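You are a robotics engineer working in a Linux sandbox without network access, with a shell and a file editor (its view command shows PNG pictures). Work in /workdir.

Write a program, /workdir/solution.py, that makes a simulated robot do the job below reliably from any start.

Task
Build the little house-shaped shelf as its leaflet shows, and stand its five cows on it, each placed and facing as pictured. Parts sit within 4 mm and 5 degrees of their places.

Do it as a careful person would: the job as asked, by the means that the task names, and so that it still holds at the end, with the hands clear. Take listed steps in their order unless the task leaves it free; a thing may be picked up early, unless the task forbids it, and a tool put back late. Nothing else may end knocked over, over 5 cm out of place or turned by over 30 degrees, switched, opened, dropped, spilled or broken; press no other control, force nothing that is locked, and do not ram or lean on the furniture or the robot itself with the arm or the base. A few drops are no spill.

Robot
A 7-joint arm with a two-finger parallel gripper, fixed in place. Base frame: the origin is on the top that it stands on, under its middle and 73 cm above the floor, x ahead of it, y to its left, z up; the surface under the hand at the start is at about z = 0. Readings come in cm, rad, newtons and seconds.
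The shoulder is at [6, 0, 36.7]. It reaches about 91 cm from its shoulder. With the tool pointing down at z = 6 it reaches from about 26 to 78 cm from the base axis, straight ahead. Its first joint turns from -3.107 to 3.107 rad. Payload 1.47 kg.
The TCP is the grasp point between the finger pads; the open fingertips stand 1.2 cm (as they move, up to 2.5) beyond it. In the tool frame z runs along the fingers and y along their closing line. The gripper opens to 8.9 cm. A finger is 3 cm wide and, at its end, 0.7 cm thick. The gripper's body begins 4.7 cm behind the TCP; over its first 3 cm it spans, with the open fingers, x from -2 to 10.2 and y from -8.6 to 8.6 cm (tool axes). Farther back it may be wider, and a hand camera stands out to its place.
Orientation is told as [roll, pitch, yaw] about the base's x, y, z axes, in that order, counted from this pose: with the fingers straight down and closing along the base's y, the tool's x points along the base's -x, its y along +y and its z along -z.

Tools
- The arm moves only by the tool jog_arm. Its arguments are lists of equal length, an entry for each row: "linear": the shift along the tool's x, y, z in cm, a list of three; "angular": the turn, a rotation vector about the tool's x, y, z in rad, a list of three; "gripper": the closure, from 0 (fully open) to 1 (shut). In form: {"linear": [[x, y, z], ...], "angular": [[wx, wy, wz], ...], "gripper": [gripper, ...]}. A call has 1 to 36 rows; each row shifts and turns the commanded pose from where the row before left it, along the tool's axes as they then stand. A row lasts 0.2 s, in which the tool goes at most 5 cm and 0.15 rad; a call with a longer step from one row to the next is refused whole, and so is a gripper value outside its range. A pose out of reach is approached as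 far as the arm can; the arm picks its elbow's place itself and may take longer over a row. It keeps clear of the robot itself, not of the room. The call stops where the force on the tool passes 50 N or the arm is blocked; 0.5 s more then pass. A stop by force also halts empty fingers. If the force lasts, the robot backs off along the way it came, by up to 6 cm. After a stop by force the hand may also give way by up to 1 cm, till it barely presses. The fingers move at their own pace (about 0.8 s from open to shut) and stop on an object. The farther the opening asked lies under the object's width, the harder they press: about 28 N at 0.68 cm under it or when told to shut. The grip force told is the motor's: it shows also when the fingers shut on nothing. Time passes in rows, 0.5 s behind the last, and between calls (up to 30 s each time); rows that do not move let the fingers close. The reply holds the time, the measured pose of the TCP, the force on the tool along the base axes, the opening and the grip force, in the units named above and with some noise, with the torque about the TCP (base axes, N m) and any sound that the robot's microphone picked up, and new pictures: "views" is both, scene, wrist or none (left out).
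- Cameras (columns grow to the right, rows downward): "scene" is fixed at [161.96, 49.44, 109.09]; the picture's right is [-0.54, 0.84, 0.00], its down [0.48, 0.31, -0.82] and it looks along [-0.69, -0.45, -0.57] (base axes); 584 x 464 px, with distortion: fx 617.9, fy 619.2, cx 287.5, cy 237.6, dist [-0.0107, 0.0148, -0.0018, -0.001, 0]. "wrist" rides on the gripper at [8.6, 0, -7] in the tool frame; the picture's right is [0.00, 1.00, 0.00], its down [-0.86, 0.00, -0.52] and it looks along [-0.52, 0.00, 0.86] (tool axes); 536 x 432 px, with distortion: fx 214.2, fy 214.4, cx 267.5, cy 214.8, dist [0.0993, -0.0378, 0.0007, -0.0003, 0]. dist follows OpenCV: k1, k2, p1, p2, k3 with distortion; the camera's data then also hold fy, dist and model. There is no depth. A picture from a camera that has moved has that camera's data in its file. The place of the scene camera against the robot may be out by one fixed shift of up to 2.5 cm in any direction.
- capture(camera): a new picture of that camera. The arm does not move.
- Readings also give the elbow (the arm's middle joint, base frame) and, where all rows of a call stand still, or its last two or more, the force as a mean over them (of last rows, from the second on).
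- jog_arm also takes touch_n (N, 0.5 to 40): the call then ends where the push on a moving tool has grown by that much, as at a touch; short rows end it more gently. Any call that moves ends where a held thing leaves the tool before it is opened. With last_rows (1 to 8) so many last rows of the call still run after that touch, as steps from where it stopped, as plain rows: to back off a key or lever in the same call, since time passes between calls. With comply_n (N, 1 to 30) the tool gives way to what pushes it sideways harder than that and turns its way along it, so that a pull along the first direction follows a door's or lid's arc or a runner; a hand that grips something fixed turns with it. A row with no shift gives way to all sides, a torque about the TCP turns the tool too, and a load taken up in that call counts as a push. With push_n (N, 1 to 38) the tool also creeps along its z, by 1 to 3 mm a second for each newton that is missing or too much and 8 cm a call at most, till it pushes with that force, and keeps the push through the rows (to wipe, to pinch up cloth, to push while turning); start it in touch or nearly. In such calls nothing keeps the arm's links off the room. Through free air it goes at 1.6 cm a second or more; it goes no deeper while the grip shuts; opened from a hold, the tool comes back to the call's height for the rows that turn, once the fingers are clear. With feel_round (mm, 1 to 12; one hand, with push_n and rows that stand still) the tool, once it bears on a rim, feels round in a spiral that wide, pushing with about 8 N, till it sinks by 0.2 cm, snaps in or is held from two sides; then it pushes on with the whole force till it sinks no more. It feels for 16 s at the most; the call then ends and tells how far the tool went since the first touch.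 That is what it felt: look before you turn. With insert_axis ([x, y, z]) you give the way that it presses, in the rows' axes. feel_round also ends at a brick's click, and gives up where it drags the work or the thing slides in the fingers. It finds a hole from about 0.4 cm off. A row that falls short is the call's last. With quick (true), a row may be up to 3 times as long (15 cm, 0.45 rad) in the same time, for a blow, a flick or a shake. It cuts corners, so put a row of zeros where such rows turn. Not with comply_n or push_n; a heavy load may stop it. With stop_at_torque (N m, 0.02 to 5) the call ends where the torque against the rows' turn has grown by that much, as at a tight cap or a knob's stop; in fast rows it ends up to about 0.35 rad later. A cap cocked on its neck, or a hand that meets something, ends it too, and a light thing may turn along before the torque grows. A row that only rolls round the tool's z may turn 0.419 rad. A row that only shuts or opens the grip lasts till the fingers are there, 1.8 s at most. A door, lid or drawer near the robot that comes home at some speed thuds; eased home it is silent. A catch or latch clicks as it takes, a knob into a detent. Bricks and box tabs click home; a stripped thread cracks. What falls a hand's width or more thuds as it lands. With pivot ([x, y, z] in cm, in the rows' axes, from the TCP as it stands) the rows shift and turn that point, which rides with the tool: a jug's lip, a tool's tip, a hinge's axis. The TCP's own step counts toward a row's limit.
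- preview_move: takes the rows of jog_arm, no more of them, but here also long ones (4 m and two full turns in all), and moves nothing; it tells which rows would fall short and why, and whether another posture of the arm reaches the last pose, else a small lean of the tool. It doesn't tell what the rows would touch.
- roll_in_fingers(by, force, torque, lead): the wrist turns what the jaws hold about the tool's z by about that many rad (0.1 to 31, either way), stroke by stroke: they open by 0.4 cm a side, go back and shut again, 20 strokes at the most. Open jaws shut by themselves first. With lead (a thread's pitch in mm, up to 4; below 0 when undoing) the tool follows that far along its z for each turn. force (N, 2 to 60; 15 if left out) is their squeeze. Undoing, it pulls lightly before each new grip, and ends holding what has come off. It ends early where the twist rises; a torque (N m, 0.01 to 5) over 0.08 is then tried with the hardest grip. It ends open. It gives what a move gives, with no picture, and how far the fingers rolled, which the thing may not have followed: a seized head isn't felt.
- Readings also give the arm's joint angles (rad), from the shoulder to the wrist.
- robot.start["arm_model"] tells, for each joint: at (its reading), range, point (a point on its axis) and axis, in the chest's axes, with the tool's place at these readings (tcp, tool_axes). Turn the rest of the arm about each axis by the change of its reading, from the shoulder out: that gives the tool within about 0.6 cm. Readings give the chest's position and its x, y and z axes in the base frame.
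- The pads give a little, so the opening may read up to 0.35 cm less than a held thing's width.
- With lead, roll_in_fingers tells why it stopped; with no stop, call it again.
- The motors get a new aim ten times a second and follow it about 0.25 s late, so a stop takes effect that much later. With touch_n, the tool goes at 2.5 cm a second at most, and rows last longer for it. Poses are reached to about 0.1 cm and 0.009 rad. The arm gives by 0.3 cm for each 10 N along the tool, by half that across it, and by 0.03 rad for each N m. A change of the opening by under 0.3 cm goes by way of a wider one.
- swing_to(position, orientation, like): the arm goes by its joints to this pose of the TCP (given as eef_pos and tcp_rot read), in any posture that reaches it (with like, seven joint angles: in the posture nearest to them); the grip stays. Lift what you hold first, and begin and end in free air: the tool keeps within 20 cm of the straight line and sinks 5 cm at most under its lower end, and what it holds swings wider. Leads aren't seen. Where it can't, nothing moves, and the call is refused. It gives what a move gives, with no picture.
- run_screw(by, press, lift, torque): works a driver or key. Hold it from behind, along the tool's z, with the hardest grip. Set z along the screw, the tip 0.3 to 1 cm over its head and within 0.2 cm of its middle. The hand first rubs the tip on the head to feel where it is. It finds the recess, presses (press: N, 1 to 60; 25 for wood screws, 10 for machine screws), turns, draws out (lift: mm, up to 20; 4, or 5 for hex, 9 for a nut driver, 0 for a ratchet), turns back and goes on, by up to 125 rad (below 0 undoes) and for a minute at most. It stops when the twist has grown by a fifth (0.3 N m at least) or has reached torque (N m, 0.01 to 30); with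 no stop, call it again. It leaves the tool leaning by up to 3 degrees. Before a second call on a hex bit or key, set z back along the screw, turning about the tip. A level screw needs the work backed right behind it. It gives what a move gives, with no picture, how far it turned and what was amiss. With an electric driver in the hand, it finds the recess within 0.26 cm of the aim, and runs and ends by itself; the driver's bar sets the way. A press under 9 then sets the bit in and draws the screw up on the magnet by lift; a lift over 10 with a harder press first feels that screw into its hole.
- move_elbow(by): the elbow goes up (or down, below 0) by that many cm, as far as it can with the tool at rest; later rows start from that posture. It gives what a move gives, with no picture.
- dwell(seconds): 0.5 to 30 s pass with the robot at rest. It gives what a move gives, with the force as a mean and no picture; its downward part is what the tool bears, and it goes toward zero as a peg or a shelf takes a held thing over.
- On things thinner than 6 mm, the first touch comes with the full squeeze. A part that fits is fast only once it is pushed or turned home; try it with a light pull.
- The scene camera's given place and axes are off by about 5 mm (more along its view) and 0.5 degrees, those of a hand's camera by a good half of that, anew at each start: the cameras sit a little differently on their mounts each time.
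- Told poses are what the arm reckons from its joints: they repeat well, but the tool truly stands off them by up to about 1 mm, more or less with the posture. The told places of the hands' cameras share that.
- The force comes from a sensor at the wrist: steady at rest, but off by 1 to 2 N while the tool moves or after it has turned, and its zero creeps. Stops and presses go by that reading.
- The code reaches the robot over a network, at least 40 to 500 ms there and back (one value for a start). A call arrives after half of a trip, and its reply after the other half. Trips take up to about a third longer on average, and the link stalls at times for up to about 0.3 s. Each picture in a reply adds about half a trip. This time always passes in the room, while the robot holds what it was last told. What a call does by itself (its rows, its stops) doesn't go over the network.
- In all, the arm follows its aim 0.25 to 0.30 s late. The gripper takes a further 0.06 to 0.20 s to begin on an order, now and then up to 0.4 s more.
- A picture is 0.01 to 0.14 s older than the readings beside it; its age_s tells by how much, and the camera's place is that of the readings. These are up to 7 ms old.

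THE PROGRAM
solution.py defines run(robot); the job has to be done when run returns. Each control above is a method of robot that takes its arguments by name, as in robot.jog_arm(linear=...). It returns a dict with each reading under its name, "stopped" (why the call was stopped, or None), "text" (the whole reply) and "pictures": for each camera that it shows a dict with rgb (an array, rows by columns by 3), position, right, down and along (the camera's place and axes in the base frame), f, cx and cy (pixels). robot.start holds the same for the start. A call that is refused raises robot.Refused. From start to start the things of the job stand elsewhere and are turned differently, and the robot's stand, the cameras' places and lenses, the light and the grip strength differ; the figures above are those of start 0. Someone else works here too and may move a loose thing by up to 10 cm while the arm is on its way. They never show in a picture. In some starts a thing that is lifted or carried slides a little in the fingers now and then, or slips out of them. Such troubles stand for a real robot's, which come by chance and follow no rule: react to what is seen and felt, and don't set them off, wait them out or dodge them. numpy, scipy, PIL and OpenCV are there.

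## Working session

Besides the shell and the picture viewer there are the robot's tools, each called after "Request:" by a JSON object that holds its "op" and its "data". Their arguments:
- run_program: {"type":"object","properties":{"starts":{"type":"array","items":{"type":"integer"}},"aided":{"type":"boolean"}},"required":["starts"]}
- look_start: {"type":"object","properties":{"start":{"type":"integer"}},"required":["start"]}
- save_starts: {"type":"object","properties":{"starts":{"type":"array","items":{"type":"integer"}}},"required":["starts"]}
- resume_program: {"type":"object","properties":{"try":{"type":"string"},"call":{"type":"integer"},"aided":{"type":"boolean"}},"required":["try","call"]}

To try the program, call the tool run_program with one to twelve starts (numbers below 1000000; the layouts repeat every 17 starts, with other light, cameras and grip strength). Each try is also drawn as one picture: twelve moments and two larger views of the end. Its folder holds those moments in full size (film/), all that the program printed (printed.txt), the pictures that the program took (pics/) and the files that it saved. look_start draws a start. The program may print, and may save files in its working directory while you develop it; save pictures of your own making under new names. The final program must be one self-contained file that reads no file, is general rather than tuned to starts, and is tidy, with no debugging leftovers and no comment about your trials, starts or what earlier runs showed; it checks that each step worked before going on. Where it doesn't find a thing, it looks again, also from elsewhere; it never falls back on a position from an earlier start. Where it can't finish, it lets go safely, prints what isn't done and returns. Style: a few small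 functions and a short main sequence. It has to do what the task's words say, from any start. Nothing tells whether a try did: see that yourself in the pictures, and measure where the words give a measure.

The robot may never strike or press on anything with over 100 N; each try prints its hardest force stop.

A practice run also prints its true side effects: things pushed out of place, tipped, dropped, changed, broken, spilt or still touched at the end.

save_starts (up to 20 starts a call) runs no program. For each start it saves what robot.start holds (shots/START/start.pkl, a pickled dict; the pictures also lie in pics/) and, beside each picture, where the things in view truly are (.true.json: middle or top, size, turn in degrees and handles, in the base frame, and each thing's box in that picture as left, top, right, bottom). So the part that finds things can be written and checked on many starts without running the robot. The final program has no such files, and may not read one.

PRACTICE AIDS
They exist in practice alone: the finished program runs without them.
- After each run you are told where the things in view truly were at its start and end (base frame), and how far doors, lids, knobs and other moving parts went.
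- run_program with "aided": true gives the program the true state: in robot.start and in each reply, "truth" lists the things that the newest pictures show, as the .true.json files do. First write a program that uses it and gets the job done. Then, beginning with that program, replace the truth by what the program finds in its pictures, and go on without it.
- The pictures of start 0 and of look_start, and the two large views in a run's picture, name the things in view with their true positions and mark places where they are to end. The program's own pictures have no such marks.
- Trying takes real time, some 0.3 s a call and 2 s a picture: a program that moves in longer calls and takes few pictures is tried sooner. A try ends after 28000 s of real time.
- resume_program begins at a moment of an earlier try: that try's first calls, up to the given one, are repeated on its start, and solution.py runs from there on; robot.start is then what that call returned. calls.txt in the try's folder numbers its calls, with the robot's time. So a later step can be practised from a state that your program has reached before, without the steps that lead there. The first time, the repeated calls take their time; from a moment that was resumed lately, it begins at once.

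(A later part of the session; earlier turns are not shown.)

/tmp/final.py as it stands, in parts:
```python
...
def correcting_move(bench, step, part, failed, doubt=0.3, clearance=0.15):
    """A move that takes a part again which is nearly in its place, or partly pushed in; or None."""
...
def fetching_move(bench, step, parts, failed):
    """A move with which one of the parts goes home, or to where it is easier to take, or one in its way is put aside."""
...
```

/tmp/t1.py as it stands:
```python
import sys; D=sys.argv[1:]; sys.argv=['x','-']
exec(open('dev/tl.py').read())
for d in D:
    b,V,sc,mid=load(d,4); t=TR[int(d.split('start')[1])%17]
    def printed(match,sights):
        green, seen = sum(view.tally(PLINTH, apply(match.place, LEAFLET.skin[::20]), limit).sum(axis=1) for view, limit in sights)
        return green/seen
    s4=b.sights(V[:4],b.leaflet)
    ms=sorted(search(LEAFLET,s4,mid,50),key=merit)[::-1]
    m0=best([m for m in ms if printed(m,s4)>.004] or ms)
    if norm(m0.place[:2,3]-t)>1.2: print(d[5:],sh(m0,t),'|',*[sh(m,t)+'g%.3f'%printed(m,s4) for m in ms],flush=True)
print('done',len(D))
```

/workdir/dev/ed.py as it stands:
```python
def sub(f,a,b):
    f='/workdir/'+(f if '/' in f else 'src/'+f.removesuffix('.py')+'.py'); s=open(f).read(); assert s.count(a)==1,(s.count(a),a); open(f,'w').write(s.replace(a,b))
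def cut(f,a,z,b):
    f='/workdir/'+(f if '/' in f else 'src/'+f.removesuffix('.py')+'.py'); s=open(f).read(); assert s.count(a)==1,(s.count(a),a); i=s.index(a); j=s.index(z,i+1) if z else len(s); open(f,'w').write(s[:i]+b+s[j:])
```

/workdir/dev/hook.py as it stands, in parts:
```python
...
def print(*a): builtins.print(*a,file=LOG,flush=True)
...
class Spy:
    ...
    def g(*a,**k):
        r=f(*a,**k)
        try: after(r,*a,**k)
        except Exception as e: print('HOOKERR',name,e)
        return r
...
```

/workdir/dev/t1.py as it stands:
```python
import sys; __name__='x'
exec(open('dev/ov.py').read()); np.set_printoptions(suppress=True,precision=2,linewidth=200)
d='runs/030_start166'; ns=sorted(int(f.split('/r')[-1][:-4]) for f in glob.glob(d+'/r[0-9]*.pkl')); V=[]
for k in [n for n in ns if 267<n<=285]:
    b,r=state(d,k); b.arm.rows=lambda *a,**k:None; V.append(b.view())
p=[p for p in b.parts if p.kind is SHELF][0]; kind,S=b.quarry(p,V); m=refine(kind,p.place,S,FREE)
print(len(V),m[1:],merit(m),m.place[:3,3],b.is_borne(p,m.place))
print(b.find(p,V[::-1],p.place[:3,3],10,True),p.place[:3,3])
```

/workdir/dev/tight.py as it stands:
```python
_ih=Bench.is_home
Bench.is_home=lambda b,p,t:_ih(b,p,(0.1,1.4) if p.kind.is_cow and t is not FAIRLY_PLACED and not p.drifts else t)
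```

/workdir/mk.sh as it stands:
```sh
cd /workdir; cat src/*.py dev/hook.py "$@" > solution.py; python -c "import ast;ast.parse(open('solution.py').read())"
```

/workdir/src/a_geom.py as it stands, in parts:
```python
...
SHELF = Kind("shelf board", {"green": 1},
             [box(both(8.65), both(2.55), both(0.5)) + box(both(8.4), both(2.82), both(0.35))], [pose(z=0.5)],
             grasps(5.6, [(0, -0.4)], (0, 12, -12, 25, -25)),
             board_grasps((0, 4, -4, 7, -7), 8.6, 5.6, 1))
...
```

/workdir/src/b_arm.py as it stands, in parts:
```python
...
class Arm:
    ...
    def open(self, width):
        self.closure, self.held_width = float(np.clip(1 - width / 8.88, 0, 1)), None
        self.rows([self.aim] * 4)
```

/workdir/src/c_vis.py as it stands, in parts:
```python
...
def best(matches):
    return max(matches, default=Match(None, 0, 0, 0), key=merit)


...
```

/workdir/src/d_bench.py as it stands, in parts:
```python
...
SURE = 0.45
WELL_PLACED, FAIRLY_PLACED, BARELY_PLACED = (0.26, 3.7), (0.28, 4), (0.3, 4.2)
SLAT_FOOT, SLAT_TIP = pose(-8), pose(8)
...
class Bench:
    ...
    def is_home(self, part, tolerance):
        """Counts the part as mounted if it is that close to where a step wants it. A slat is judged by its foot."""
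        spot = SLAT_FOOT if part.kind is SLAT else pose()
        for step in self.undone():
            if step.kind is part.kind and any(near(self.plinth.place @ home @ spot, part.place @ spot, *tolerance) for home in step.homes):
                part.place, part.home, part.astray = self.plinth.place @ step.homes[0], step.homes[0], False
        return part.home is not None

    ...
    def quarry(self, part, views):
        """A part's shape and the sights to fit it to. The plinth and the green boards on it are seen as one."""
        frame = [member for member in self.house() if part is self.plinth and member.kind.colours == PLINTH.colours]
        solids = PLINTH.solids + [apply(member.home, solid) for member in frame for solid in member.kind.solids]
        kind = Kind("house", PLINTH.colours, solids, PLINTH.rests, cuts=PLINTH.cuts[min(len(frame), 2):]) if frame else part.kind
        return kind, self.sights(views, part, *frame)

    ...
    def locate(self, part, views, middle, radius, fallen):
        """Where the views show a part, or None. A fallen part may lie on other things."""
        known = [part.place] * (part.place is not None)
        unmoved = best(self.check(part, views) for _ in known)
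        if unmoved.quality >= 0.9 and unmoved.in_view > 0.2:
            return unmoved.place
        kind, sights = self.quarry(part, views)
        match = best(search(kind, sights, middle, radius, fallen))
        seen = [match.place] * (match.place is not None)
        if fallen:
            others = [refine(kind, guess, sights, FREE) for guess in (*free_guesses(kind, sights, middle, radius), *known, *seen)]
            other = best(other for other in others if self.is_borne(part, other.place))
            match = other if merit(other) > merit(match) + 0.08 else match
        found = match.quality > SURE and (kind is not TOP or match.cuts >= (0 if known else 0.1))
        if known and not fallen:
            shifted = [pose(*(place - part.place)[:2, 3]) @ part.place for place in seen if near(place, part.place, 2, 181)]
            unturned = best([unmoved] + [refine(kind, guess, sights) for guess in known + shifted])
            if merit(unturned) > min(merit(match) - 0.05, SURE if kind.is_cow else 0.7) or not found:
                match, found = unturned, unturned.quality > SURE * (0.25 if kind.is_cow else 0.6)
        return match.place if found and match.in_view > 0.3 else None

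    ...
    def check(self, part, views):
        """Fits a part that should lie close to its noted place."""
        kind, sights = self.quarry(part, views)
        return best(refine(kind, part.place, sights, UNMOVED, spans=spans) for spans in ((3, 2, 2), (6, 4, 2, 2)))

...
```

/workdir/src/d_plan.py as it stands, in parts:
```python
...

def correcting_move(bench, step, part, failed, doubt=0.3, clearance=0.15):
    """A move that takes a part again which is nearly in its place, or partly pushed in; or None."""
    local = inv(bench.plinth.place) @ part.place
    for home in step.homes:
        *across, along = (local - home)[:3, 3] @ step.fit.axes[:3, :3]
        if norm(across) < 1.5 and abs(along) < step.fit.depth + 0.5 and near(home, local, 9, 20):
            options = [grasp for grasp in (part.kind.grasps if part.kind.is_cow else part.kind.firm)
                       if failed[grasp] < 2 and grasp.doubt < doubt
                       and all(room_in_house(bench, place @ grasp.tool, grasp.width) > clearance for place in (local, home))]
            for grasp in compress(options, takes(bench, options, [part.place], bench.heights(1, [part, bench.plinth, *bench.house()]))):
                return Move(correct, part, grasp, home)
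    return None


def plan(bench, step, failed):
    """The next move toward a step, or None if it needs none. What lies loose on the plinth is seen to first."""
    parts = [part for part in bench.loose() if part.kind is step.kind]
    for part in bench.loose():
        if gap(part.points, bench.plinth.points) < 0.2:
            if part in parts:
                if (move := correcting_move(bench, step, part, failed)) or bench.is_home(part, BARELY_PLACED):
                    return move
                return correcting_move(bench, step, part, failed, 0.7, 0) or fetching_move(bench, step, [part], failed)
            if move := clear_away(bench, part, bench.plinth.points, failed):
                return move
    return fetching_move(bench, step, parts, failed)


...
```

```bash
cd /workdir/dev; cat > p.py <<'E'
from ed import *
sub('d_bench','(0.26, 3.7), (0.28, 4), (0.3, 4.2)','(0.27, 3.7), (0.29, 4.1), (0.37, 4.7)')
sub('d_plan','failed, doubt=0.3, clearance=0.15):','failed, doubt, clearance):')
sub('d_plan','''                if (move := correcting_move(bench, step, part, failed)) or bench.is_home(part, BARELY_PLACED):
                    return move
                return correcting_move(bench, step, part, failed, 0.7, 0) or fetching_move(bench, step, [part], failed)
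''','''                for doubt, clearance, tolerance in ((0.3, 0.15, FAIRLY_PLACED), (0.7, 0, BARELY_PLACED)):
                    if (move := correcting_move(bench, step, part, failed, doubt, clearance)) or bench.is_home(part, tolerance):
                        return move
                return fetching_move(bench, step, [part], failed)
''')
sub('d_bench','''        known = [part.place] * (part.place is not None)
        unmoved = best(self.check(part, views) for _ in known)
        if unmoved.quality >= 0.9 and unmoved.in_view > 0.2:
            return unmoved.place
        kind, sights = self.quarry(part, views)
''','''        kind, sights = self.quarry(part, views)
        known = [part.place] * (part.place is not None)
        unmoved = best((self.inspect if kind is SHELF and place[2, 3] > 8 else self.check)(part, views) for place in known)
        if unmoved.quality >= 0.9 and unmoved.in_view > 0.2:
            return unmoved.place
''')
E
python p.py; cd ..; python dev/t1.py; sh mk.sh dev/tight.py
```

```text
5 (np.float64(0.9137133019630235), np.float64(0.34394904458598724), np.float64(0.0)) 0.4714062258535344 [41.5  -5.93  8.97] True
True [41.49 -5.93  8.97]
```

Request:
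{"op": "run_program", "data": {"starts": [160,138,150,166,136,161], "aided": true}}

```text
start 160: the program ran to its end; ended at 1726 s after 787 calls; force stops 0; side effects: none; picture: runs/031_start160/film.png
truly, at the start (base frame, cm): green plinth middle [28.6, -31.0, 1.1], turned -94.0 degrees; grooved side board middle [26.6, -4.1, 1.7], turned 174.0 degrees; grooved side board middle [25.7, -13.1, 1.7], turned 174.0 degrees; pointed back slat middle [28.4, -49.5, 1.3], turned -106.0 degrees; pointed back slat middle [26.5, -56.0, 1.3], turned -106.0 degrees; pointed back slat middle [24.6, -62.4, 1.3], turned -106.0 degrees; sliding shelf board middle [12.7, -32.0, 0.5], turned 74.0 degrees; slotted top board middle [42.3, -6.0, 0.5], turned -94.0 degrees; gable roof middle [42.6, -60.5, 5.6], turned -89.0 degrees; little black cow middle [40.4, -32.4, 2.4], turned 36.0 degrees; little pink cow middle [40.1, -20.7, 2.4], turned 8.0 degrees; little brown cow middle [54.2, -55.2, 2.4], turned 57.0 degrees; little white cow middle [50.7, 0.5, 2.4], turned -62.0 degrees; little yellow cow middle [21.8, 8.4, 2.4], turned -170.0 degrees; pine batten frame middle [26.2, -55.9, 0.5], turned -106.0 degrees; cow shelf leaflet middle [58.1, -29.1, 13.3], turned -90.0 degrees
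truly, at the end (base frame, cm): green plinth middle [28.7, -31.0, 1.1], turned -94.0 degrees; grooved side board middle [27.5, -39.7, 9.4], turned 86.0 degrees; grooved side board middle [28.9, -22.2, 9.4], turned -94.0 degrees; pointed back slat middle [32.0, -26.0, 9.3], turned 86.0 degrees; pointed back slat middle [31.2, -36.4, 9.3], turned 85.0 degrees; pointed back slat middle [31.6, -31.2, 9.3], turned 86.0 degrees; sliding shelf board middle [28.2, -30.9, 9.1], turned 85.0 degrees; slotted top board middle [28.2, -31.0, 16.5], turned -94.0 degrees; gable roof middle [28.2, -30.9, 22.6], turned 86.0 degrees; little black cow middle [28.5, -26.9, 4.6], turned -94.0 degrees; little pink cow middle [27.8, -35.0, 4.6], turned 84.0 degrees; little brown cow middle [28.5, -26.9, 12.0], turned -94.0 degrees; little white cow middle [27.9, -35.0, 12.0], turned 87.0 degrees; little yellow cow middle [28.2, -30.9, 19.4], turned -94.0 degrees; pine batten frame middle [26.2, -55.9, 0.5], turned -106.0 degrees

start 138: the program ran to its end; ended at 1397 s after 698 calls; force stops 0; side effects: none; picture: runs/031_start138/film.png
truly, at the start (base frame, cm): green plinth middle [40.3, -26.5, 1.1], turned -171.0 degrees; grooved side board middle [70.5, -13.6, 1.7], turned 90.0 degrees; grooved side board middle [61.5, -13.7, 1.7], turned 90.0 degrees; pointed back slat middle [20.8, -24.7, 1.3], turned 169.0 degrees; pointed back slat middle [14.2, -23.4, 1.3], turned 169.0 degrees; pointed back slat middle [7.6, -22.2, 1.3], turned 169.0 degrees; sliding shelf board middle [35.5, -3.8, 0.5], turned -149.0 degrees; slotted top board middle [73.0, -38.7, 0.5], turned 133.0 degrees; gable roof middle [11.6, -39.0, 5.6], turned 179.0 degrees; little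 black cow middle [35.0, -38.2, 2.4], turned 90.0 degrees; little pink cow middle [60.6, -27.8, 2.4], turned 86.0 degrees; little brown cow middle [27.9, -38.9, 2.4], turned 90.0 degrees; little white cow middle [39.7, -39.3, 2.4], turned -91.0 degrees; little yellow cow middle [48.8, -37.2, 2.4], turned 82.0 degrees; cow shelf leaflet middle [40.1, -54.5, 13.3], turned -180.0 degrees; pine batten frame middle [14.2, -23.1, 0.5], turned 169.0 degrees
truly, at the end (base frame, cm): green plinth middle [40.3, -26.5, 1.1], turned -171.0 degrees; grooved side board middle [31.5, -27.5, 9.4], turned 9.0 degrees; grooved side board middle [48.9, -24.6, 9.4], turned -171.0 degrees; pointed back slat middle [45.9, -28.6, 9.3], turned 9.0 degrees; pointed back slat middle [40.8, -29.4, 9.3], turned 9.0 degrees; pointed back slat middle [35.7, -30.3, 9.3], turned 9.0 degrees; sliding shelf board middle [40.2, -26.0, 9.1], turned -171.0 degrees; slotted top board middle [40.3, -26.1, 16.5], turned 9.0 degrees; gable roof middle [40.3, -26.0, 22.6], turned -171.0 degrees; little black cow middle [44.3, -25.4, 4.6], turned -171.0 degrees; little pink cow middle [36.3, -26.6, 4.6], turned 10.0 degrees; little brown cow middle [44.1, -25.2, 12.0], turned -170.0 degrees; little white cow middle [36.3, -26.8, 12.0], turned 7.0 degrees; little yellow cow middle [40.2, -26.0, 19.4], turned -171.0 degrees; pine batten frame middle [66.0, -13.5, 0.5], turned -180.0 degrees; pine batten frame middle [14.9, -23.2, 0.5], turned 169.0 degrees

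start 150: the program ran to its end; ended at 1500 s after 672 calls; force stops 0; side effects: none; picture: runs/031_start150/film.png
truly, at the start (base frame, cm): green plinth middle [38.8, -24.5, 1.1], turned -176.0 degrees; grooved side board middle [72.0, -20.8, 1.7], turned 76.0 degrees; grooved side board middle [63.3, -18.6, 1.7], turned 76.0 degrees; pointed back slat middle [18.6, -21.6, 1.3], turned -159.0 degrees; pointed back slat middle [12.3, -24.0, 1.3], turned -159.0 degrees; pointed back slat middle [6.0, -26.4, 1.3], turned -159.0 degrees; sliding shelf board middle [43.8, -11.8, 0.5], turned -160.0 degrees; slotted top board middle [66.3, -36.2, 0.5], turned 171.0 degrees; gable roof middle [12.2, -39.9, 5.6], turned 180.0 degrees; little black cow middle [28.0, -35.1, 2.4], turned 78.0 degrees; little pink cow middle [51.2, -39.2, 2.4], turned 98.0 degrees; little brown cow middle [29.5, -11.5, 2.4], turned 93.0 degrees; little white cow middle [37.4, -37.9, 2.4], turned 136.0 degrees; little yellow cow middle [44.2, -35.7, 2.4], turned 74.0 degrees; cow shelf leaflet middle [38.2, -56.2, 13.3], turned 180.0 degrees; pine batten frame middle [67.7, -19.5, 0.5], turned 166.0 degrees
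truly, at the end (base frame, cm): green plinth middle [38.9, -25.4, 1.1], turned -176.0 degrees; grooved side board middle [30.1, -25.5, 9.4], turned 4.0 degrees; grooved side board middle [47.6, -24.4, 9.4], turned -176.0 degrees; pointed back slat middle [44.2, -28.1, 9.3], turned 4.0 degrees; pointed back slat middle [33.8, -28.7, 9.3], turned 4.0 degrees; pointed back slat middle [39.0, -28.4, 9.3], turned 4.0 degrees; sliding shelf board middle [38.9, -25.0, 9.1], turned 4.0 degrees; slotted top board middle [38.9, -25.0, 16.5], turned -176.0 degrees; gable roof middle [38.9, -25.0, 22.6], turned 4.0 degrees; little black cow middle [42.8, -24.7, 4.6], turned -180.0 degrees; little pink cow middle [34.9, -24.9, 4.6], turned 1.0 degrees; little brown cow middle [42.9, -24.6, 12.0], turned -179.0 degrees; little white cow middle [34.9, -25.3, 12.0], turned 1.0 degrees; little yellow cow middle [38.8, -24.9, 19.4], turned -176.0 degrees

start 166: the program ran to its end; ended at 1392 s after 607 calls; force stops 0; side effects: none; picture: runs/031_start166/film.png
truly, at the start (base frame, cm): green plinth middle [41.6, -6.2, 1.1], turned -134.0 degrees; grooved side board middle [23.6, 9.0, 1.7], turned -128.0 degrees; grooved side board middle [30.6, 3.4, 1.7], turned -128.0 degrees; pointed back slat middle [52.9, -29.7, 1.3], turned -30.0 degrees; pointed back slat middle [58.7, -33.0, 1.3], turned -30.0 degrees; pointed back slat middle [64.6, -36.3, 1.3], turned -30.0 degrees; sliding shelf board middle [44.7, -19.2, 0.5], turned 56.0 degrees; slotted top board middle [40.5, 17.5, 0.5], turned -49.0 degrees; gable roof middle [78.0, -16.1, 5.6], turned 129.0 degrees; little black cow middle [63.0, 1.9, 2.4], turned -119.0 degrees; little pink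 cow middle [53.8, -9.4, 2.4], turned 163.0 degrees; little brown cow middle [63.3, -5.8, 2.4], turned -130.0 degrees; little white cow middle [46.7, 27.8, 2.4], turned 153.0 degrees; little yellow cow middle [55.7, 5.8, 2.4], turned 153.0 degrees; pine batten frame middle [27.0, 6.1, 0.5], turned -38.0 degrees; cow shelf leaflet middle [71.0, 15.1, 13.3], turned -45.0 degrees
truly, at the end (base frame, cm): green plinth middle [41.8, -6.4, 1.1], turned -133.0 degrees; grooved side board middle [35.5, -12.5, 9.4], turned 47.0 degrees; grooved side board middle [47.5, 0.4, 9.4], turned -133.0 degrees; pointed back slat middle [47.6, -4.6, 9.3], turned 47.0 degrees; pointed back slat middle [40.5, -12.2, 9.3], turned 47.0 degrees; pointed back slat middle [44.0, -8.5, 9.3], turned 47.0 degrees; sliding shelf board middle [41.5, -6.1, 9.1], turned 47.0 degrees; slotted top board middle [41.5, -6.1, 16.5], turned 47.0 degrees; gable roof middle [41.5, -6.1, 22.6], turned -133.0 degrees; little black cow middle [44.1, -3.2, 4.6], turned -131.0 degrees; little pink cow middle [38.8, -8.7, 4.6], turned 49.0 degrees; little brown cow middle [44.2, -3.2, 12.0], turned -132.0 degrees; little white cow middle [38.8, -8.9, 12.0], turned 49.0 degrees; little yellow cow middle [41.4, -6.1, 19.4], turned -132.0 degrees; pine batten frame middle [27.0, 6.1, 0.5], turned -38.0 degrees

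start 136: the program ran to its end; ended at 1505 s after 746 calls; force stops 0; side effects: none; picture: runs/031_start136/film.png
truly, at the start (base frame, cm): green plinth middle [35.0, -32.1, 1.1], turned -176.0 degrees; grooved side board middle [65.0, -19.9, 1.7], turned 108.0 degrees; grooved side board middle [56.4, -22.6, 1.7], turned 108.0 degrees; pointed back slat middle [16.3, -21.3, 1.3], turned -157.0 degrees; pointed back slat middle [10.1, -23.9, 1.3], turned -157.0 degrees; pointed back slat middle [3.9, -26.5, 1.3], turned -157.0 degrees; sliding shelf board middle [41.1, -13.5, 0.5], turned 135.0 degrees; slotted top board middle [65.2, -46.3, 0.5], turned 46.0 degrees; gable roof middle [7.1, -43.2, 5.6], turned -170.0 degrees; little black cow middle [51.0, -39.6, 2.4], turned -162.0 degrees; little pink cow middle [50.0, -46.3, 2.4], turned 62.0 degrees; little brown cow middle [28.4, -41.9, 2.4], turned 98.0 degrees; little white cow middle [27.0, -16.3, 2.4], turned -102.0 degrees; little yellow cow middle [38.5, -41.6, 2.4], turned 15.0 degrees; pine batten frame middle [10.0, -23.6, 0.5], turned -157.0 degrees; cow shelf leaflet middle [32.9, -60.8, 13.3], turned 180.0 degrees
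truly, at the end (base frame, cm): green plinth middle [34.9, -32.2, 1.1], turned -176.0 degrees; grooved side board middle [26.1, -32.2, 9.4], turned 4.0 degrees; grooved side board middle [43.6, -31.1, 9.4], turned -177.0 degrees; pointed back slat middle [35.1, -35.4, 9.3], turned 4.0 degrees; pointed back slat middle [40.3, -34.8, 9.3], turned 4.0 degrees; pointed back slat middle [29.9, -35.4, 9.3], turned 4.0 degrees; sliding shelf board middle [34.9, -31.8, 9.1], turned 3.0 degrees; slotted top board middle [34.9, -31.7, 16.5], turned 3.0 degrees; gable roof middle [34.9, -31.7, 22.6], turned 3.0 degrees; little black cow middle [38.9, -31.5, 4.6], turned -178.0 degrees; little pink cow middle [31.0, -31.8, 4.6], turned 3.0 degrees; little brown cow middle [38.8, -31.4, 12.0], turned -174.0 degrees; little white cow middle [30.9, -32.0, 12.0], turned 4.0 degrees; little yellow cow middle [34.9, -31.8, 19.4], turned -177.0 degrees; pine batten frame middle [60.7, -21.1, 0.5], turned -162.0 degrees; pine batten frame middle [10.1, -23.5, 0.5], turned -157.0 degrees

start 161: the program ran to its end; ended at 1393 s after 665 calls; force stops 0; side effects: none; picture: runs/031_start161/film.png
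truly, at the start (base frame, cm): green plinth middle [37.1, -28.4, 1.1], turned 173.0 degrees; grooved side board middle [67.2, -28.2, 1.7], turned 104.0 degrees; grooved side board middle [58.4, -30.4, 1.7], turned 104.0 degrees; pointed back slat middle [17.7, -26.8, 1.3], turned -180.0 degrees; pointed back slat middle [11.0, -26.8, 1.3], turned -180.0 degrees; pointed back slat middle [4.3, -26.8, 1.3], turned -180.0 degrees; sliding shelf board middle [41.3, -14.0, 0.5], turned 155.0 degrees; slotted top board middle [64.6, -45.0, 0.5], turned 1.0 degrees; gable roof middle [5.8, -40.7, 5.6], turned 179.0 degrees; little black cow middle [27.7, -43.5, 2.4], turned 107.0 degrees; little pink cow middle [49.7, -41.8, 2.4], turned 104.0 degrees; little brown cow middle [8.2, -48.9, 2.4], turned 133.0 degrees; little white cow middle [20.1, -14.6, 2.4], turned -3.0 degrees; little yellow cow middle [37.1, -44.8, 2.4], turned 101.0 degrees; pine batten frame middle [62.8, -29.1, 0.5], turned -166.0 degrees; pine batten frame middle [11.0, -26.5, 0.5], turned -180.0 degrees
truly, at the end (base frame, cm): green plinth middle [37.0, -28.4, 1.1], turned 173.0 degrees; grooved side board middle [28.4, -26.9, 9.4], turned -7.0 degrees; grooved side board middle [45.9, -29.0, 9.4], turned 173.0 degrees; pointed back slat middle [41.9, -32.0, 9.3], turned -7.0 degrees; pointed back slat middle [31.5, -30.7, 9.3], turned -7.0 degrees; pointed back slat middle [36.7, -31.4, 9.3], turned -7.0 degrees; sliding shelf board middle [37.1, -28.0, 9.1], turned -7.0 degrees; slotted top board middle [37.1, -28.0, 16.5], turned -7.0 degrees; gable roof middle [37.1, -28.0, 22.6], turned 173.0 degrees; little black cow middle [41.0, -28.3, 4.6], turned 175.0 degrees; little pink cow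 middle [33.2, -27.5, 4.6], turned -5.0 degrees; little brown cow middle [41.0, -28.5, 12.0], turned 174.0 degrees; little white cow middle [33.2, -27.5, 12.0], turned -10.0 degrees; little yellow cow middle [37.1, -27.9, 19.4], turned 173.0 degrees; pine batten frame middle [11.0, -26.5, 0.5], turned -180.0 degrees
```

```bash
cd /workdir; for d in runs/031_*; do echo "== $d refused $(grep -c REFUSED $d/log.txt)"; grep -E '^\s*(verify#[0-9]+ (black|pink|brown|white|yello)|PLAN.*CORRECT|Setback|Giving|Not done)' $d/log.txt | sed -E 's/^ *verify#[0-9]+ (...).* v[0-9.]+ \((\S+ \S+) \S+\)\(\S+ \S+ (\S+)\)/\1 \2 \3/; s/^PLAN(#[0-9]+).* (g[0-9]+) CORRECT/\2/; s/PLAN.*ACCEPT.*/A/; s/0\././g; s/Setback: the/!/' | tr '\n' '|' | cut -c1-420; echo; done; python - <<'E'
import re,glob
for f in sorted(glob.glob('runs/031*/log.txt')):
    q=[(n,[float(x) for x in s.split()]) for n,s in re.findall(r'#(\d+) .*? q\(([^)]*)\)',open(f).read())]
    w=[(n,v) for n,v in q if abs(v[2])>1.45]
    if w: print(f[5:17],len(w),max(w,key=lambda x:abs(x[1][1])))
E
grep "TRUE green plinth" -B1 runs/031_start150/log.txt | grep -v '^--' | cut -c1-110 | head -8
```

```text
== runs/031_start136 refused 1
bla .02 .10 -1.6|A|pin -.09 -.10 -.7|A|! slat is not where it was|bro .03 .02 1.3|whi -.01 .02 -.1|yel .12 .10 .3|g0|yel -.02 .13 -.2|

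== runs/031_start138 refused 2
bla -.08 .01 .5|pin -.00 -.08 1.1|A|bro -.02 -.22 .0|A|whi -.05 .07 -2.0|A|yel -.19 .01 .7|g0|yel .01 -.03 1.2|

== runs/031_start150 refused 1
bla -.02 -.00 -1.7|A|pin -.01 -.21 -2.6|A|! shelf board is not where it was|bro -.07 -.14 -2.4|A|whi -.11 .01 -2.5|A|yel .07 .04 -.3|g0|yel .02 -.07 .9|

== runs/031_start160 refused 4
bla -.08 .02 .6|pin .06 -.07 -1.3|A|! shelf board is not where it was|! part slipped out of the fingers|bro -.09 .03 .1|whi .08 .01 1.4|A|yel -.20 .10 3.5|g0|yel -.01 -.04 .3|

== runs/031_start161 refused 3
bla .11 -.08 1.9|A|pin -.08 .05 1.1|A|bro .18 .05 1.2|A|whi -.05 -.04 -3.6|A|yel -.10 .03 1.2|g0|yel .02 .03 .0|

== runs/031_start166 refused 4
bla .13 -.06 1.3|A|pin -.14 -.13 1.9|A|bro .04 -.08 1.2|A|whi -.09 -.16 1.3|A|yel .04 -.01 1.3|g0|yel .06 -.10 1.5|

031_start136 18 ('623', [0.7, -1.7, -2.1, 2.9, 0.6, -1.0, -2.5])
031_start138 12 ('360', [-2.4, -1.0, 2.2, 2.7, -2.2, 0.1, -2.3])
031_start150 13 ('315', [-3.1, -1.6, 1.9, 2.3, 1.2, 1.7, 2.2])
031_start160 19 ('577', [-3.0, -0.7, 1.8, 2.7, -1.1, -0.6, 1.9])
031_start161 7 ('325', [0.6, -0.4, -2.6, 2.8, -1.5, 0.2, -2.1])
031_start166 1 ('126', [-1.9, 0.4, 1.8, 2.4, 2.8, -0.4, 2.6])
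    #16 jog 1 views=wrist t35 (45.62 -16.46 14.69) F(-0.7 0.2 -1.1) w 8.88 0.0 q(-0.1 0.4 -0.1 2.1 -0.6 1.0 2.
      TRUE green plinth (38.8 -24.5 1.1) 0.0 0
    #257 jog 1 views=wrist t584 (39.65 -21.23 11.12) F(0.2 0.1 -0.1) w 6.12 0.0 q(-0.5 0.2 -0.0 2.6 0.7 0.2 -1
      TRUE green plinth (38.9 -25.4 1.1) 0.0 0
```

```bash
cd /workdir; f(){ awk -v a=$2 -v b=$3 '/^    #/{n=substr($1,2)+0} n>=a&&n<=b' runs/$1/log.txt | grep -E '^    #|REFUSED|PLAN' | sed -E 's/ t[0-9]+ / /; s/F\([^)]*\) w [0-9.]+ [0-9.-]+//; s/swing_to it found.*moved//; s/^ *//' | cut -c1-100; echo; }; f 031_start136 618 629;  f 031_start150 308 322; sed -i 's/ and t is not FAIRLY_PLACED//' dev/tight.py; sh mk.sh dev/tight.py
```

```text
#618 jog 6  (36.23 -42.22 6.43)  q(-1.3 0.7 0.1 2.0 1.1 0.7 -2.4)  
#619 jog 19  (36.32 -42.25 19.33)  q(-1.3 0.4 0.1 2.1 1.0 0.8 -2.2)  
#620 swi 0  (37.46 -37.59 30.73)  q(-0.5 -0.2 -0.4 2.5 1.6 0.3 -2.5)  
REFUSED#620  (0.3 -0.7 -1.0 2.9 2.2 -0.2 -2.9)
#621 jog 30  (31.38 -14.97 19.42)  q(0.4 -0.9 -1.0 3.0 1.6 -0.4 -2.4)  
#622 jog 18  (31.33 -14.93 7.43)  q(0.7 -1.6 -2.0 3.0 0.7 -1.0 -2.4)  
#623 jog 17 touch=5 (31.35 -14.98 3.46)  q(0.7 -1.7 -2.1 2.9 0.6 -1.0 -2.5)  
#624 jog 4  (31.35 -14.99 3.45)  q(0.7 -1.7 -2.1 2.9 0.6 -1.0 -2.5)  
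#625 jog 11  (31.33 -14.91 8.44)  q(0.7 -1.6 -1.9 3.0 0.8 -1.0 -2.4)  
#626 jog 1 views=wrist (31.33 -14.94 8.42)  q(0.7 -1.6 -1.9 3.0 0.8 -1.0 -2.4)  
#627 jog 8  (31.34 -14.89 13.41)  q(0.7 -1.5 -1.6 3.1 1.1 -1.0 -2.4)  
#628 swi 0  (44.84 -22.25 40.64)  q(0.2 -0.8 -0.8 2.8 0.2 0.0 -1.7)  
#629 swi 0  (37.82 -22.43 23.72)  q(-0.3 -0.1 -0.0 2.5 -0.8 0.9 -1.0)  

#308 swi 0  (30.63 -30.16 28.14)  q(-0.9 -0.3 0.2 2.6 -0.8 0.8 -0.3)  
#309 swi 0  (20.10 -32.60 27.81)  q(-1.3 -0.3 0.5 2.5 -0.6 1.0 0.8)  
#310 swi 0  (13.69 -29.62 27.15)  q(-1.8 -0.2 0.7 2.4 -0.2 1.3 1.9)  
#311 swi 0  (12.84 -25.80 28.01)  q(-2.2 -0.2 0.9 2.3 0.1 1.6 3.0)  
#312 jog 32  (12.91 -25.73 6.08)  q(-3.1 -1.4 1.8 2.3 1.1 1.6 2.2)  
#313 jog 1 views=wrist (12.90 -25.73 6.11)  q(-3.1 -1.4 1.8 2.3 1.1 1.6 2.2)  
#314 jog 1  (12.38 -26.01 6.11)  q(-3.1 -1.5 1.8 2.3 1.2 1.7 2.2)  
#315 jog 6 touch=6 (12.36 -25.93 3.71)  q(-3.1 -1.6 1.9 2.3 1.2 1.7 2.2)  
#316 jog 4  (12.35 -25.92 3.72)  q(-3.1 -1.6 1.9 2.3 1.2 1.7 2.2)  
#317 jog 1 views=wrist (12.35 -25.92 3.72)  q(-3.1 -1.6 1.9 2.3 1.2 1.7 2.2)  
#318 jog 5  (12.39 -25.92 6.73)  q(-3.0 -1.5 1.8 2.3 1.2 1.7 2.2)  
#319 jog 33  (12.35 -25.92 29.71)  q(-3.0 -1.3 1.3 2.2 0.6 2.0 2.1)  
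#320 swi 0  (25.70 -23.48 42.64)  q(-1.9 -0.4 0.6 2.1 0.5 1.8 1.3)  
#321 swi 0  (33.38 -21.09 29.85)  q(-1.0 0.3 0.0 1.9 0.4 1.8 0.4)  
#322 jog 1 views=wrist (33.27 -21.09 29.85)  q(-1.0 0.3 0.0 1.9 0.4 1.8 0.4)  
```

Request:
{"op": "run_program", "data": {"starts": [157,164,166,161], "aided": true}}

```text
start 157: the program ran to its end; ended at 1427 s after 734 calls; force stops 0; side effects: none; picture: runs/032_start157/film.png
truly, at the start (base frame, cm): green plinth middle [49.0, -25.3, 1.1], turned -178.0 degrees; grooved side board middle [81.9, -17.7, 1.7], turned 84.0 degrees; grooved side board middle [73.0, -16.8, 1.7], turned 84.0 degrees; pointed back slat middle [31.1, -24.4, 1.3], turned 174.0 degrees; pointed back slat middle [24.4, -23.7, 1.3], turned 174.0 degrees; pointed back slat middle [17.7, -23.1, 1.3], turned 174.0 degrees; sliding shelf board middle [42.1, -5.7, 0.5], turned 31.0 degrees; slotted top board middle [78.0, -34.3, 0.5], turned 177.0 degrees; gable roof middle [18.9, -48.6, 5.6], turned 90.0 degrees; little black cow middle [45.7, -34.8, 2.4], turned 91.0 degrees; little pink cow middle [64.1, -36.5, 2.4], turned 94.0 degrees; little brown cow middle [59.1, -13.2, 2.4], turned -13.0 degrees; little white cow middle [55.2, -37.6, 2.4], turned 91.0 degrees; little yellow cow middle [39.1, -37.4, 2.4], turned -174.0 degrees; pine batten frame middle [24.4, -23.4, 0.5], turned 174.0 degrees; pine batten frame middle [77.4, -17.1, 0.5], turned 174.0 degrees
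truly, at the end (base frame, cm): green plinth middle [49.0, -25.3, 1.1], turned -178.0 degrees; grooved side board middle [40.1, -25.2, 9.4], turned 2.0 degrees; grooved side board middle [57.7, -24.6, 9.4], turned -178.0 degrees; pointed back slat middle [43.9, -28.5, 9.3], turned 2.0 degrees; pointed back slat middle [54.3, -28.1, 9.3], turned 2.0 degrees; pointed back slat middle [49.1, -28.3, 9.3], turned 2.0 degrees; sliding shelf board middle [48.9, -25.0, 9.1], turned 2.0 degrees; slotted top board middle [49.0, -24.9, 16.5], turned -178.0 degrees; gable roof middle [49.0, -24.8, 22.6], turned 2.0 degrees; little black cow middle [52.9, -24.8, 4.6], turned -178.0 degrees; little pink cow middle [45.0, -24.7, 4.6], turned 2.0 degrees; little brown cow middle [52.9, -24.8, 12.0], turned -179.0 degrees; little white cow middle [45.0, -25.2, 12.0], turned 4.0 degrees; little yellow cow middle [49.0, -24.9, 19.4], turned -178.0 degrees; pine batten frame middle [24.8, -23.4, 0.5], turned 174.0 degrees

start 164: the program ran to its end; ended at 1699 s after 766 calls; force stops 0; side effects: none; picture: runs/032_start164/film.png
truly, at the start (base frame, cm): green plinth middle [40.2, 29.3, 1.1], turned 10.0 degrees; grooved side board middle [11.8, 28.7, 1.7], turned -95.0 degrees; grooved side board middle [20.8, 27.9, 1.7], turned -95.0 degrees; pointed back slat middle [60.8, 23.4, 1.3], turned -7.0 degrees; pointed back slat middle [67.5, 22.6, 1.3], turned -7.0 degrees; pointed back slat middle [74.1, 21.7, 1.3], turned -7.0 degrees; sliding shelf board middle [43.3, 8.4, 0.5], turned 42.0 degrees; slotted top board middle [-1.3, 28.0, 0.5], turned 90.0 degrees; gable roof middle [66.2, 45.5, 5.6], turned -3.0 degrees; little black cow middle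 [41.4, 42.5, 2.4], turned -63.0 degrees; little pink cow middle [26.4, 45.6, 2.4], turned -71.0 degrees; little brown cow middle [50.2, 41.0, 2.4], turned -109.0 degrees; little white cow middle [33.4, 40.8, 2.4], turned 98.0 degrees; little yellow cow middle [33.7, 47.5, 2.4], turned 24.0 degrees
truly, at the end (base frame, cm): green plinth middle [40.2, 29.3, 1.1], turned 10.0 degrees; grooved side board middle [31.6, 27.3, 9.4], turned 10.0 degrees; grooved side board middle [48.9, 30.3, 9.4], turned -170.0 degrees; pointed back slat middle [34.6, 31.3, 9.3], turned -170.0 degrees; pointed back slat middle [44.8, 33.1, 9.3], turned -170.0 degrees; pointed back slat middle [39.7, 32.2, 9.3], turned -170.0 degrees; sliding shelf board middle [40.3, 29.0, 9.1], turned -170.0 degrees; slotted top board middle [40.2, 28.9, 16.5], turned -170.0 degrees; gable roof middle [40.2, 28.8, 22.6], turned 10.0 degrees; little black cow middle [36.4, 28.3, 4.6], turned 9.0 degrees; little pink cow middle [44.3, 29.5, 4.6], turned -171.0 degrees; little brown cow middle [36.2, 28.3, 12.0], turned 8.0 degrees; little white cow middle [44.2, 29.5, 12.0], turned -171.0 degrees; little yellow cow middle [40.3, 28.8, 19.4], turned 10.0 degrees; pine batten frame middle [67.6, 22.2, 0.5], turned -7.0 degrees; pine batten frame middle [16.3, 28.1, 0.5], turned -5.0 degrees

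start 166: the program ran to its end; ended at 1688 s after 761 calls; force stops 0; side effects: none; picture: runs/032_start166/film.png
truly, at the start (base frame, cm): green plinth middle [41.6, -6.2, 1.1], turned -134.0 degrees; grooved side board middle [23.6, 9.0, 1.7], turned -128.0 degrees; grooved side board middle [30.6, 3.4, 1.7], turned -128.0 degrees; pointed back slat middle [52.9, -29.7, 1.3], turned -30.0 degrees; pointed back slat middle [58.7, -33.0, 1.3], turned -30.0 degrees; pointed back slat middle [64.6, -36.3, 1.3], turned -30.0 degrees; sliding shelf board middle [44.7, -19.2, 0.5], turned 56.0 degrees; slotted top board middle [40.5, 17.5, 0.5], turned -49.0 degrees; gable roof middle [78.0, -16.1, 5.6], turned 129.0 degrees; little black cow middle [63.0, 1.9, 2.4], turned -119.0 degrees; little pink cow middle [53.8, -9.4, 2.4], turned 163.0 degrees; little brown cow middle [63.3, -5.8, 2.4], turned -130.0 degrees; little white cow middle [46.7, 27.8, 2.4], turned 153.0 degrees; little yellow cow middle [55.7, 5.8, 2.4], turned 153.0 degrees; pine batten frame middle [27.0, 6.1, 0.5], turned -38.0 degrees; cow shelf leaflet middle [71.0, 15.1, 13.3], turned -45.0 degrees
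truly, at the end (base frame, cm): green plinth middle [41.6, -6.2, 1.1], turned -134.0 degrees; grooved side board middle [35.1, -12.2, 9.4], turned 46.0 degrees; grooved side board middle [47.4, 0.4, 9.4], turned -134.0 degrees; pointed back slat middle [47.4, -4.5, 9.3], turned 46.0 degrees; pointed back slat middle [40.1, -12.0, 9.3], turned 46.0 degrees; pointed back slat middle [43.8, -8.3, 9.3], turned 46.0 degrees; sliding shelf board middle [41.2, -6.0, 9.1], turned -134.0 degrees; slotted top board middle [41.3, -6.0, 16.5], turned -134.0 degrees; gable roof middle [41.3, -5.9, 22.6], turned -134.0 degrees; little black cow middle [44.0, -2.9, 4.6], turned -135.0 degrees; little pink cow middle [38.5, -8.6, 4.6], turned 46.0 degrees; little brown cow middle [44.1, -2.9, 12.0], turned -134.0 degrees; little white cow middle [38.5, -8.8, 12.0], turned 45.0 degrees; little yellow cow middle [41.3, -5.9, 19.4], turned -135.0 degrees; pine batten frame middle [27.0, 6.1, 0.5], turned -38.0 degrees

start 161: the program ran to its end; ended at 1427 s after 699 calls; force stops 0; side effects: none; picture: runs/032_start161/film.png
truly, at the start (base frame, cm): green plinth middle [37.1, -28.4, 1.1], turned 173.0 degrees; grooved side board middle [67.2, -28.2, 1.7], turned 104.0 degrees; grooved side board middle [58.4, -30.4, 1.7], turned 104.0 degrees; pointed back slat middle [17.7, -26.8, 1.3], turned -180.0 degrees; pointed back slat middle [11.0, -26.8, 1.3], turned -180.0 degrees; pointed back slat middle [4.3, -26.8, 1.3], turned -180.0 degrees; sliding shelf board middle [41.3, -14.0, 0.5], turned 155.0 degrees; slotted top board middle [64.6, -45.0, 0.5], turned 1.0 degrees; gable roof middle [5.8, -40.7, 5.6], turned 179.0 degrees; little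 black cow middle [27.7, -43.5, 2.4], turned 107.0 degrees; little pink cow middle [49.7, -41.8, 2.4], turned 104.0 degrees; little brown cow middle [8.2, -48.9, 2.4], turned 133.0 degrees; little white cow middle [20.1, -14.6, 2.4], turned -3.0 degrees; little yellow cow middle [37.1, -44.8, 2.4], turned 101.0 degrees; pine batten frame middle [62.8, -29.1, 0.5], turned -166.0 degrees; pine batten frame middle [11.0, -26.5, 0.5], turned -180.0 degrees
truly, at the end (base frame, cm): green plinth middle [37.0, -28.5, 1.1], turned 173.0 degrees; grooved side board middle [28.3, -26.9, 9.4], turned -7.0 degrees; grooved side board middle [45.8, -29.1, 9.4], turned 173.0 degrees; pointed back slat middle [41.8, -32.0, 9.3], turned -7.0 degrees; pointed back slat middle [31.5, -30.8, 9.3], turned -7.0 degrees; pointed back slat middle [36.7, -31.4, 9.3], turned -7.0 degrees; sliding shelf board middle [37.1, -28.0, 9.1], turned -8.0 degrees; slotted top board middle [37.1, -28.0, 16.5], turned 173.0 degrees; gable roof middle [37.1, -28.0, 22.6], turned 173.0 degrees; little black cow middle [41.1, -28.5, 4.6], turned 172.0 degrees; little pink cow middle [33.2, -27.4, 4.6], turned -8.0 degrees; little brown cow middle [41.1, -28.5, 12.0], turned 173.0 degrees; little white cow middle [33.1, -27.5, 12.0], turned -7.0 degrees; little yellow cow middle [37.0, -27.9, 19.4], turned 172.0 degrees; pine batten frame middle [11.0, -26.5, 0.5], turned -180.0 degrees
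```

```bash
cd /workdir; cat > dev/cr.sh <<'E'
for d in "$@"; do echo "== $d refused $(grep -c REFUSED $d/log.txt)"; grep -E '^\s*(verify#[0-9]+ (black|pink|brown|white|yello)|PLAN.*CORRECT|Setback|Giving|Not done)' $d/log.txt | sed -E 's/^ *verify#[0-9]+ (...).* v[0-9.]+ \((\S+ \S+) \S+\)\(\S+ \S+ (\S+)\)/\1 \2 \3/; s/^PLAN(#[0-9]+).* (g[0-9]+) CORRECT/\2/; s/PLAN.*ACCEPT.*/A/; s/0\././g; s/Setback: the/!/' | tr '\n' '|' | cut -c1-520; echo; done
E
sh dev/cr.sh runs/032_*
```

```text
== runs/032_start157 refused 1
bla .03 .08 -1.2|pin -.02 .18 -2.3|g14|pin -.12 -.25 -.2|A|bro .03 .10 -.1|g18|bro -.14 .03 -7.2|g18|bro .08 .09 -2.2|whi -.12 -.24 .8|g19|whi -.07 .17 1.6|A|yel -.10 .07 .5|g0|yel .00 .02 .3|

== runs/032_start161 refused 1
bla -.03 .02 .3|pin -.04 .01 -1.2|g14|pin -.02 -.10 -1.3|A|bro -.07 -.01 -.4|whi -.04 -.04 -1.2|yel -.08 .10 .8|g0|yel .05 -.01 1.2|g0|yel .07 -.09 -.3|

== runs/032_start164 refused 0
! black cow is not where it was|bla -.04 -.05 1.7|g14|bla .10 .11 .9|A|pin -.03 -.12 .0|g14|pin .04 -.07 -.9|bro -.02 -.05 2.0|g18|bro .10 .04 -7.3|g18|bro -.11 .08 -1.8|whi -.05 -.05 -.9|yel .03 .01 .9|

== runs/032_start166 refused 3
bla .15 -.10 .4|g14|bla -.02 .33 1.9|g14|bla -.10 -.04 -1.6|pin -.14 -.13 1.0|g14|pin -.02 -.11 -.3|A|bro -.14 -.14 3.6|g26|bro -.05 -.13 .3|A|whi .02 .00 -.7|! top board is not where it was|yel -.02 -.09 1.7|g0|yel -.03 -.12 1.4|g0|yel -.01 .02 -.2|
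```

```bash
cd /workdir; cat src/*.py > solution.py; python -c "import ast;ast.parse(open('solution.py').read())"; python -m pyflakes solution.py 2>&1 | head -3; grep -c "pickle\|truth\|dev hook" solution.py; cp solution.py dev/sol_033.py
```

```text
python3.13: No module named pyflakes
0
```

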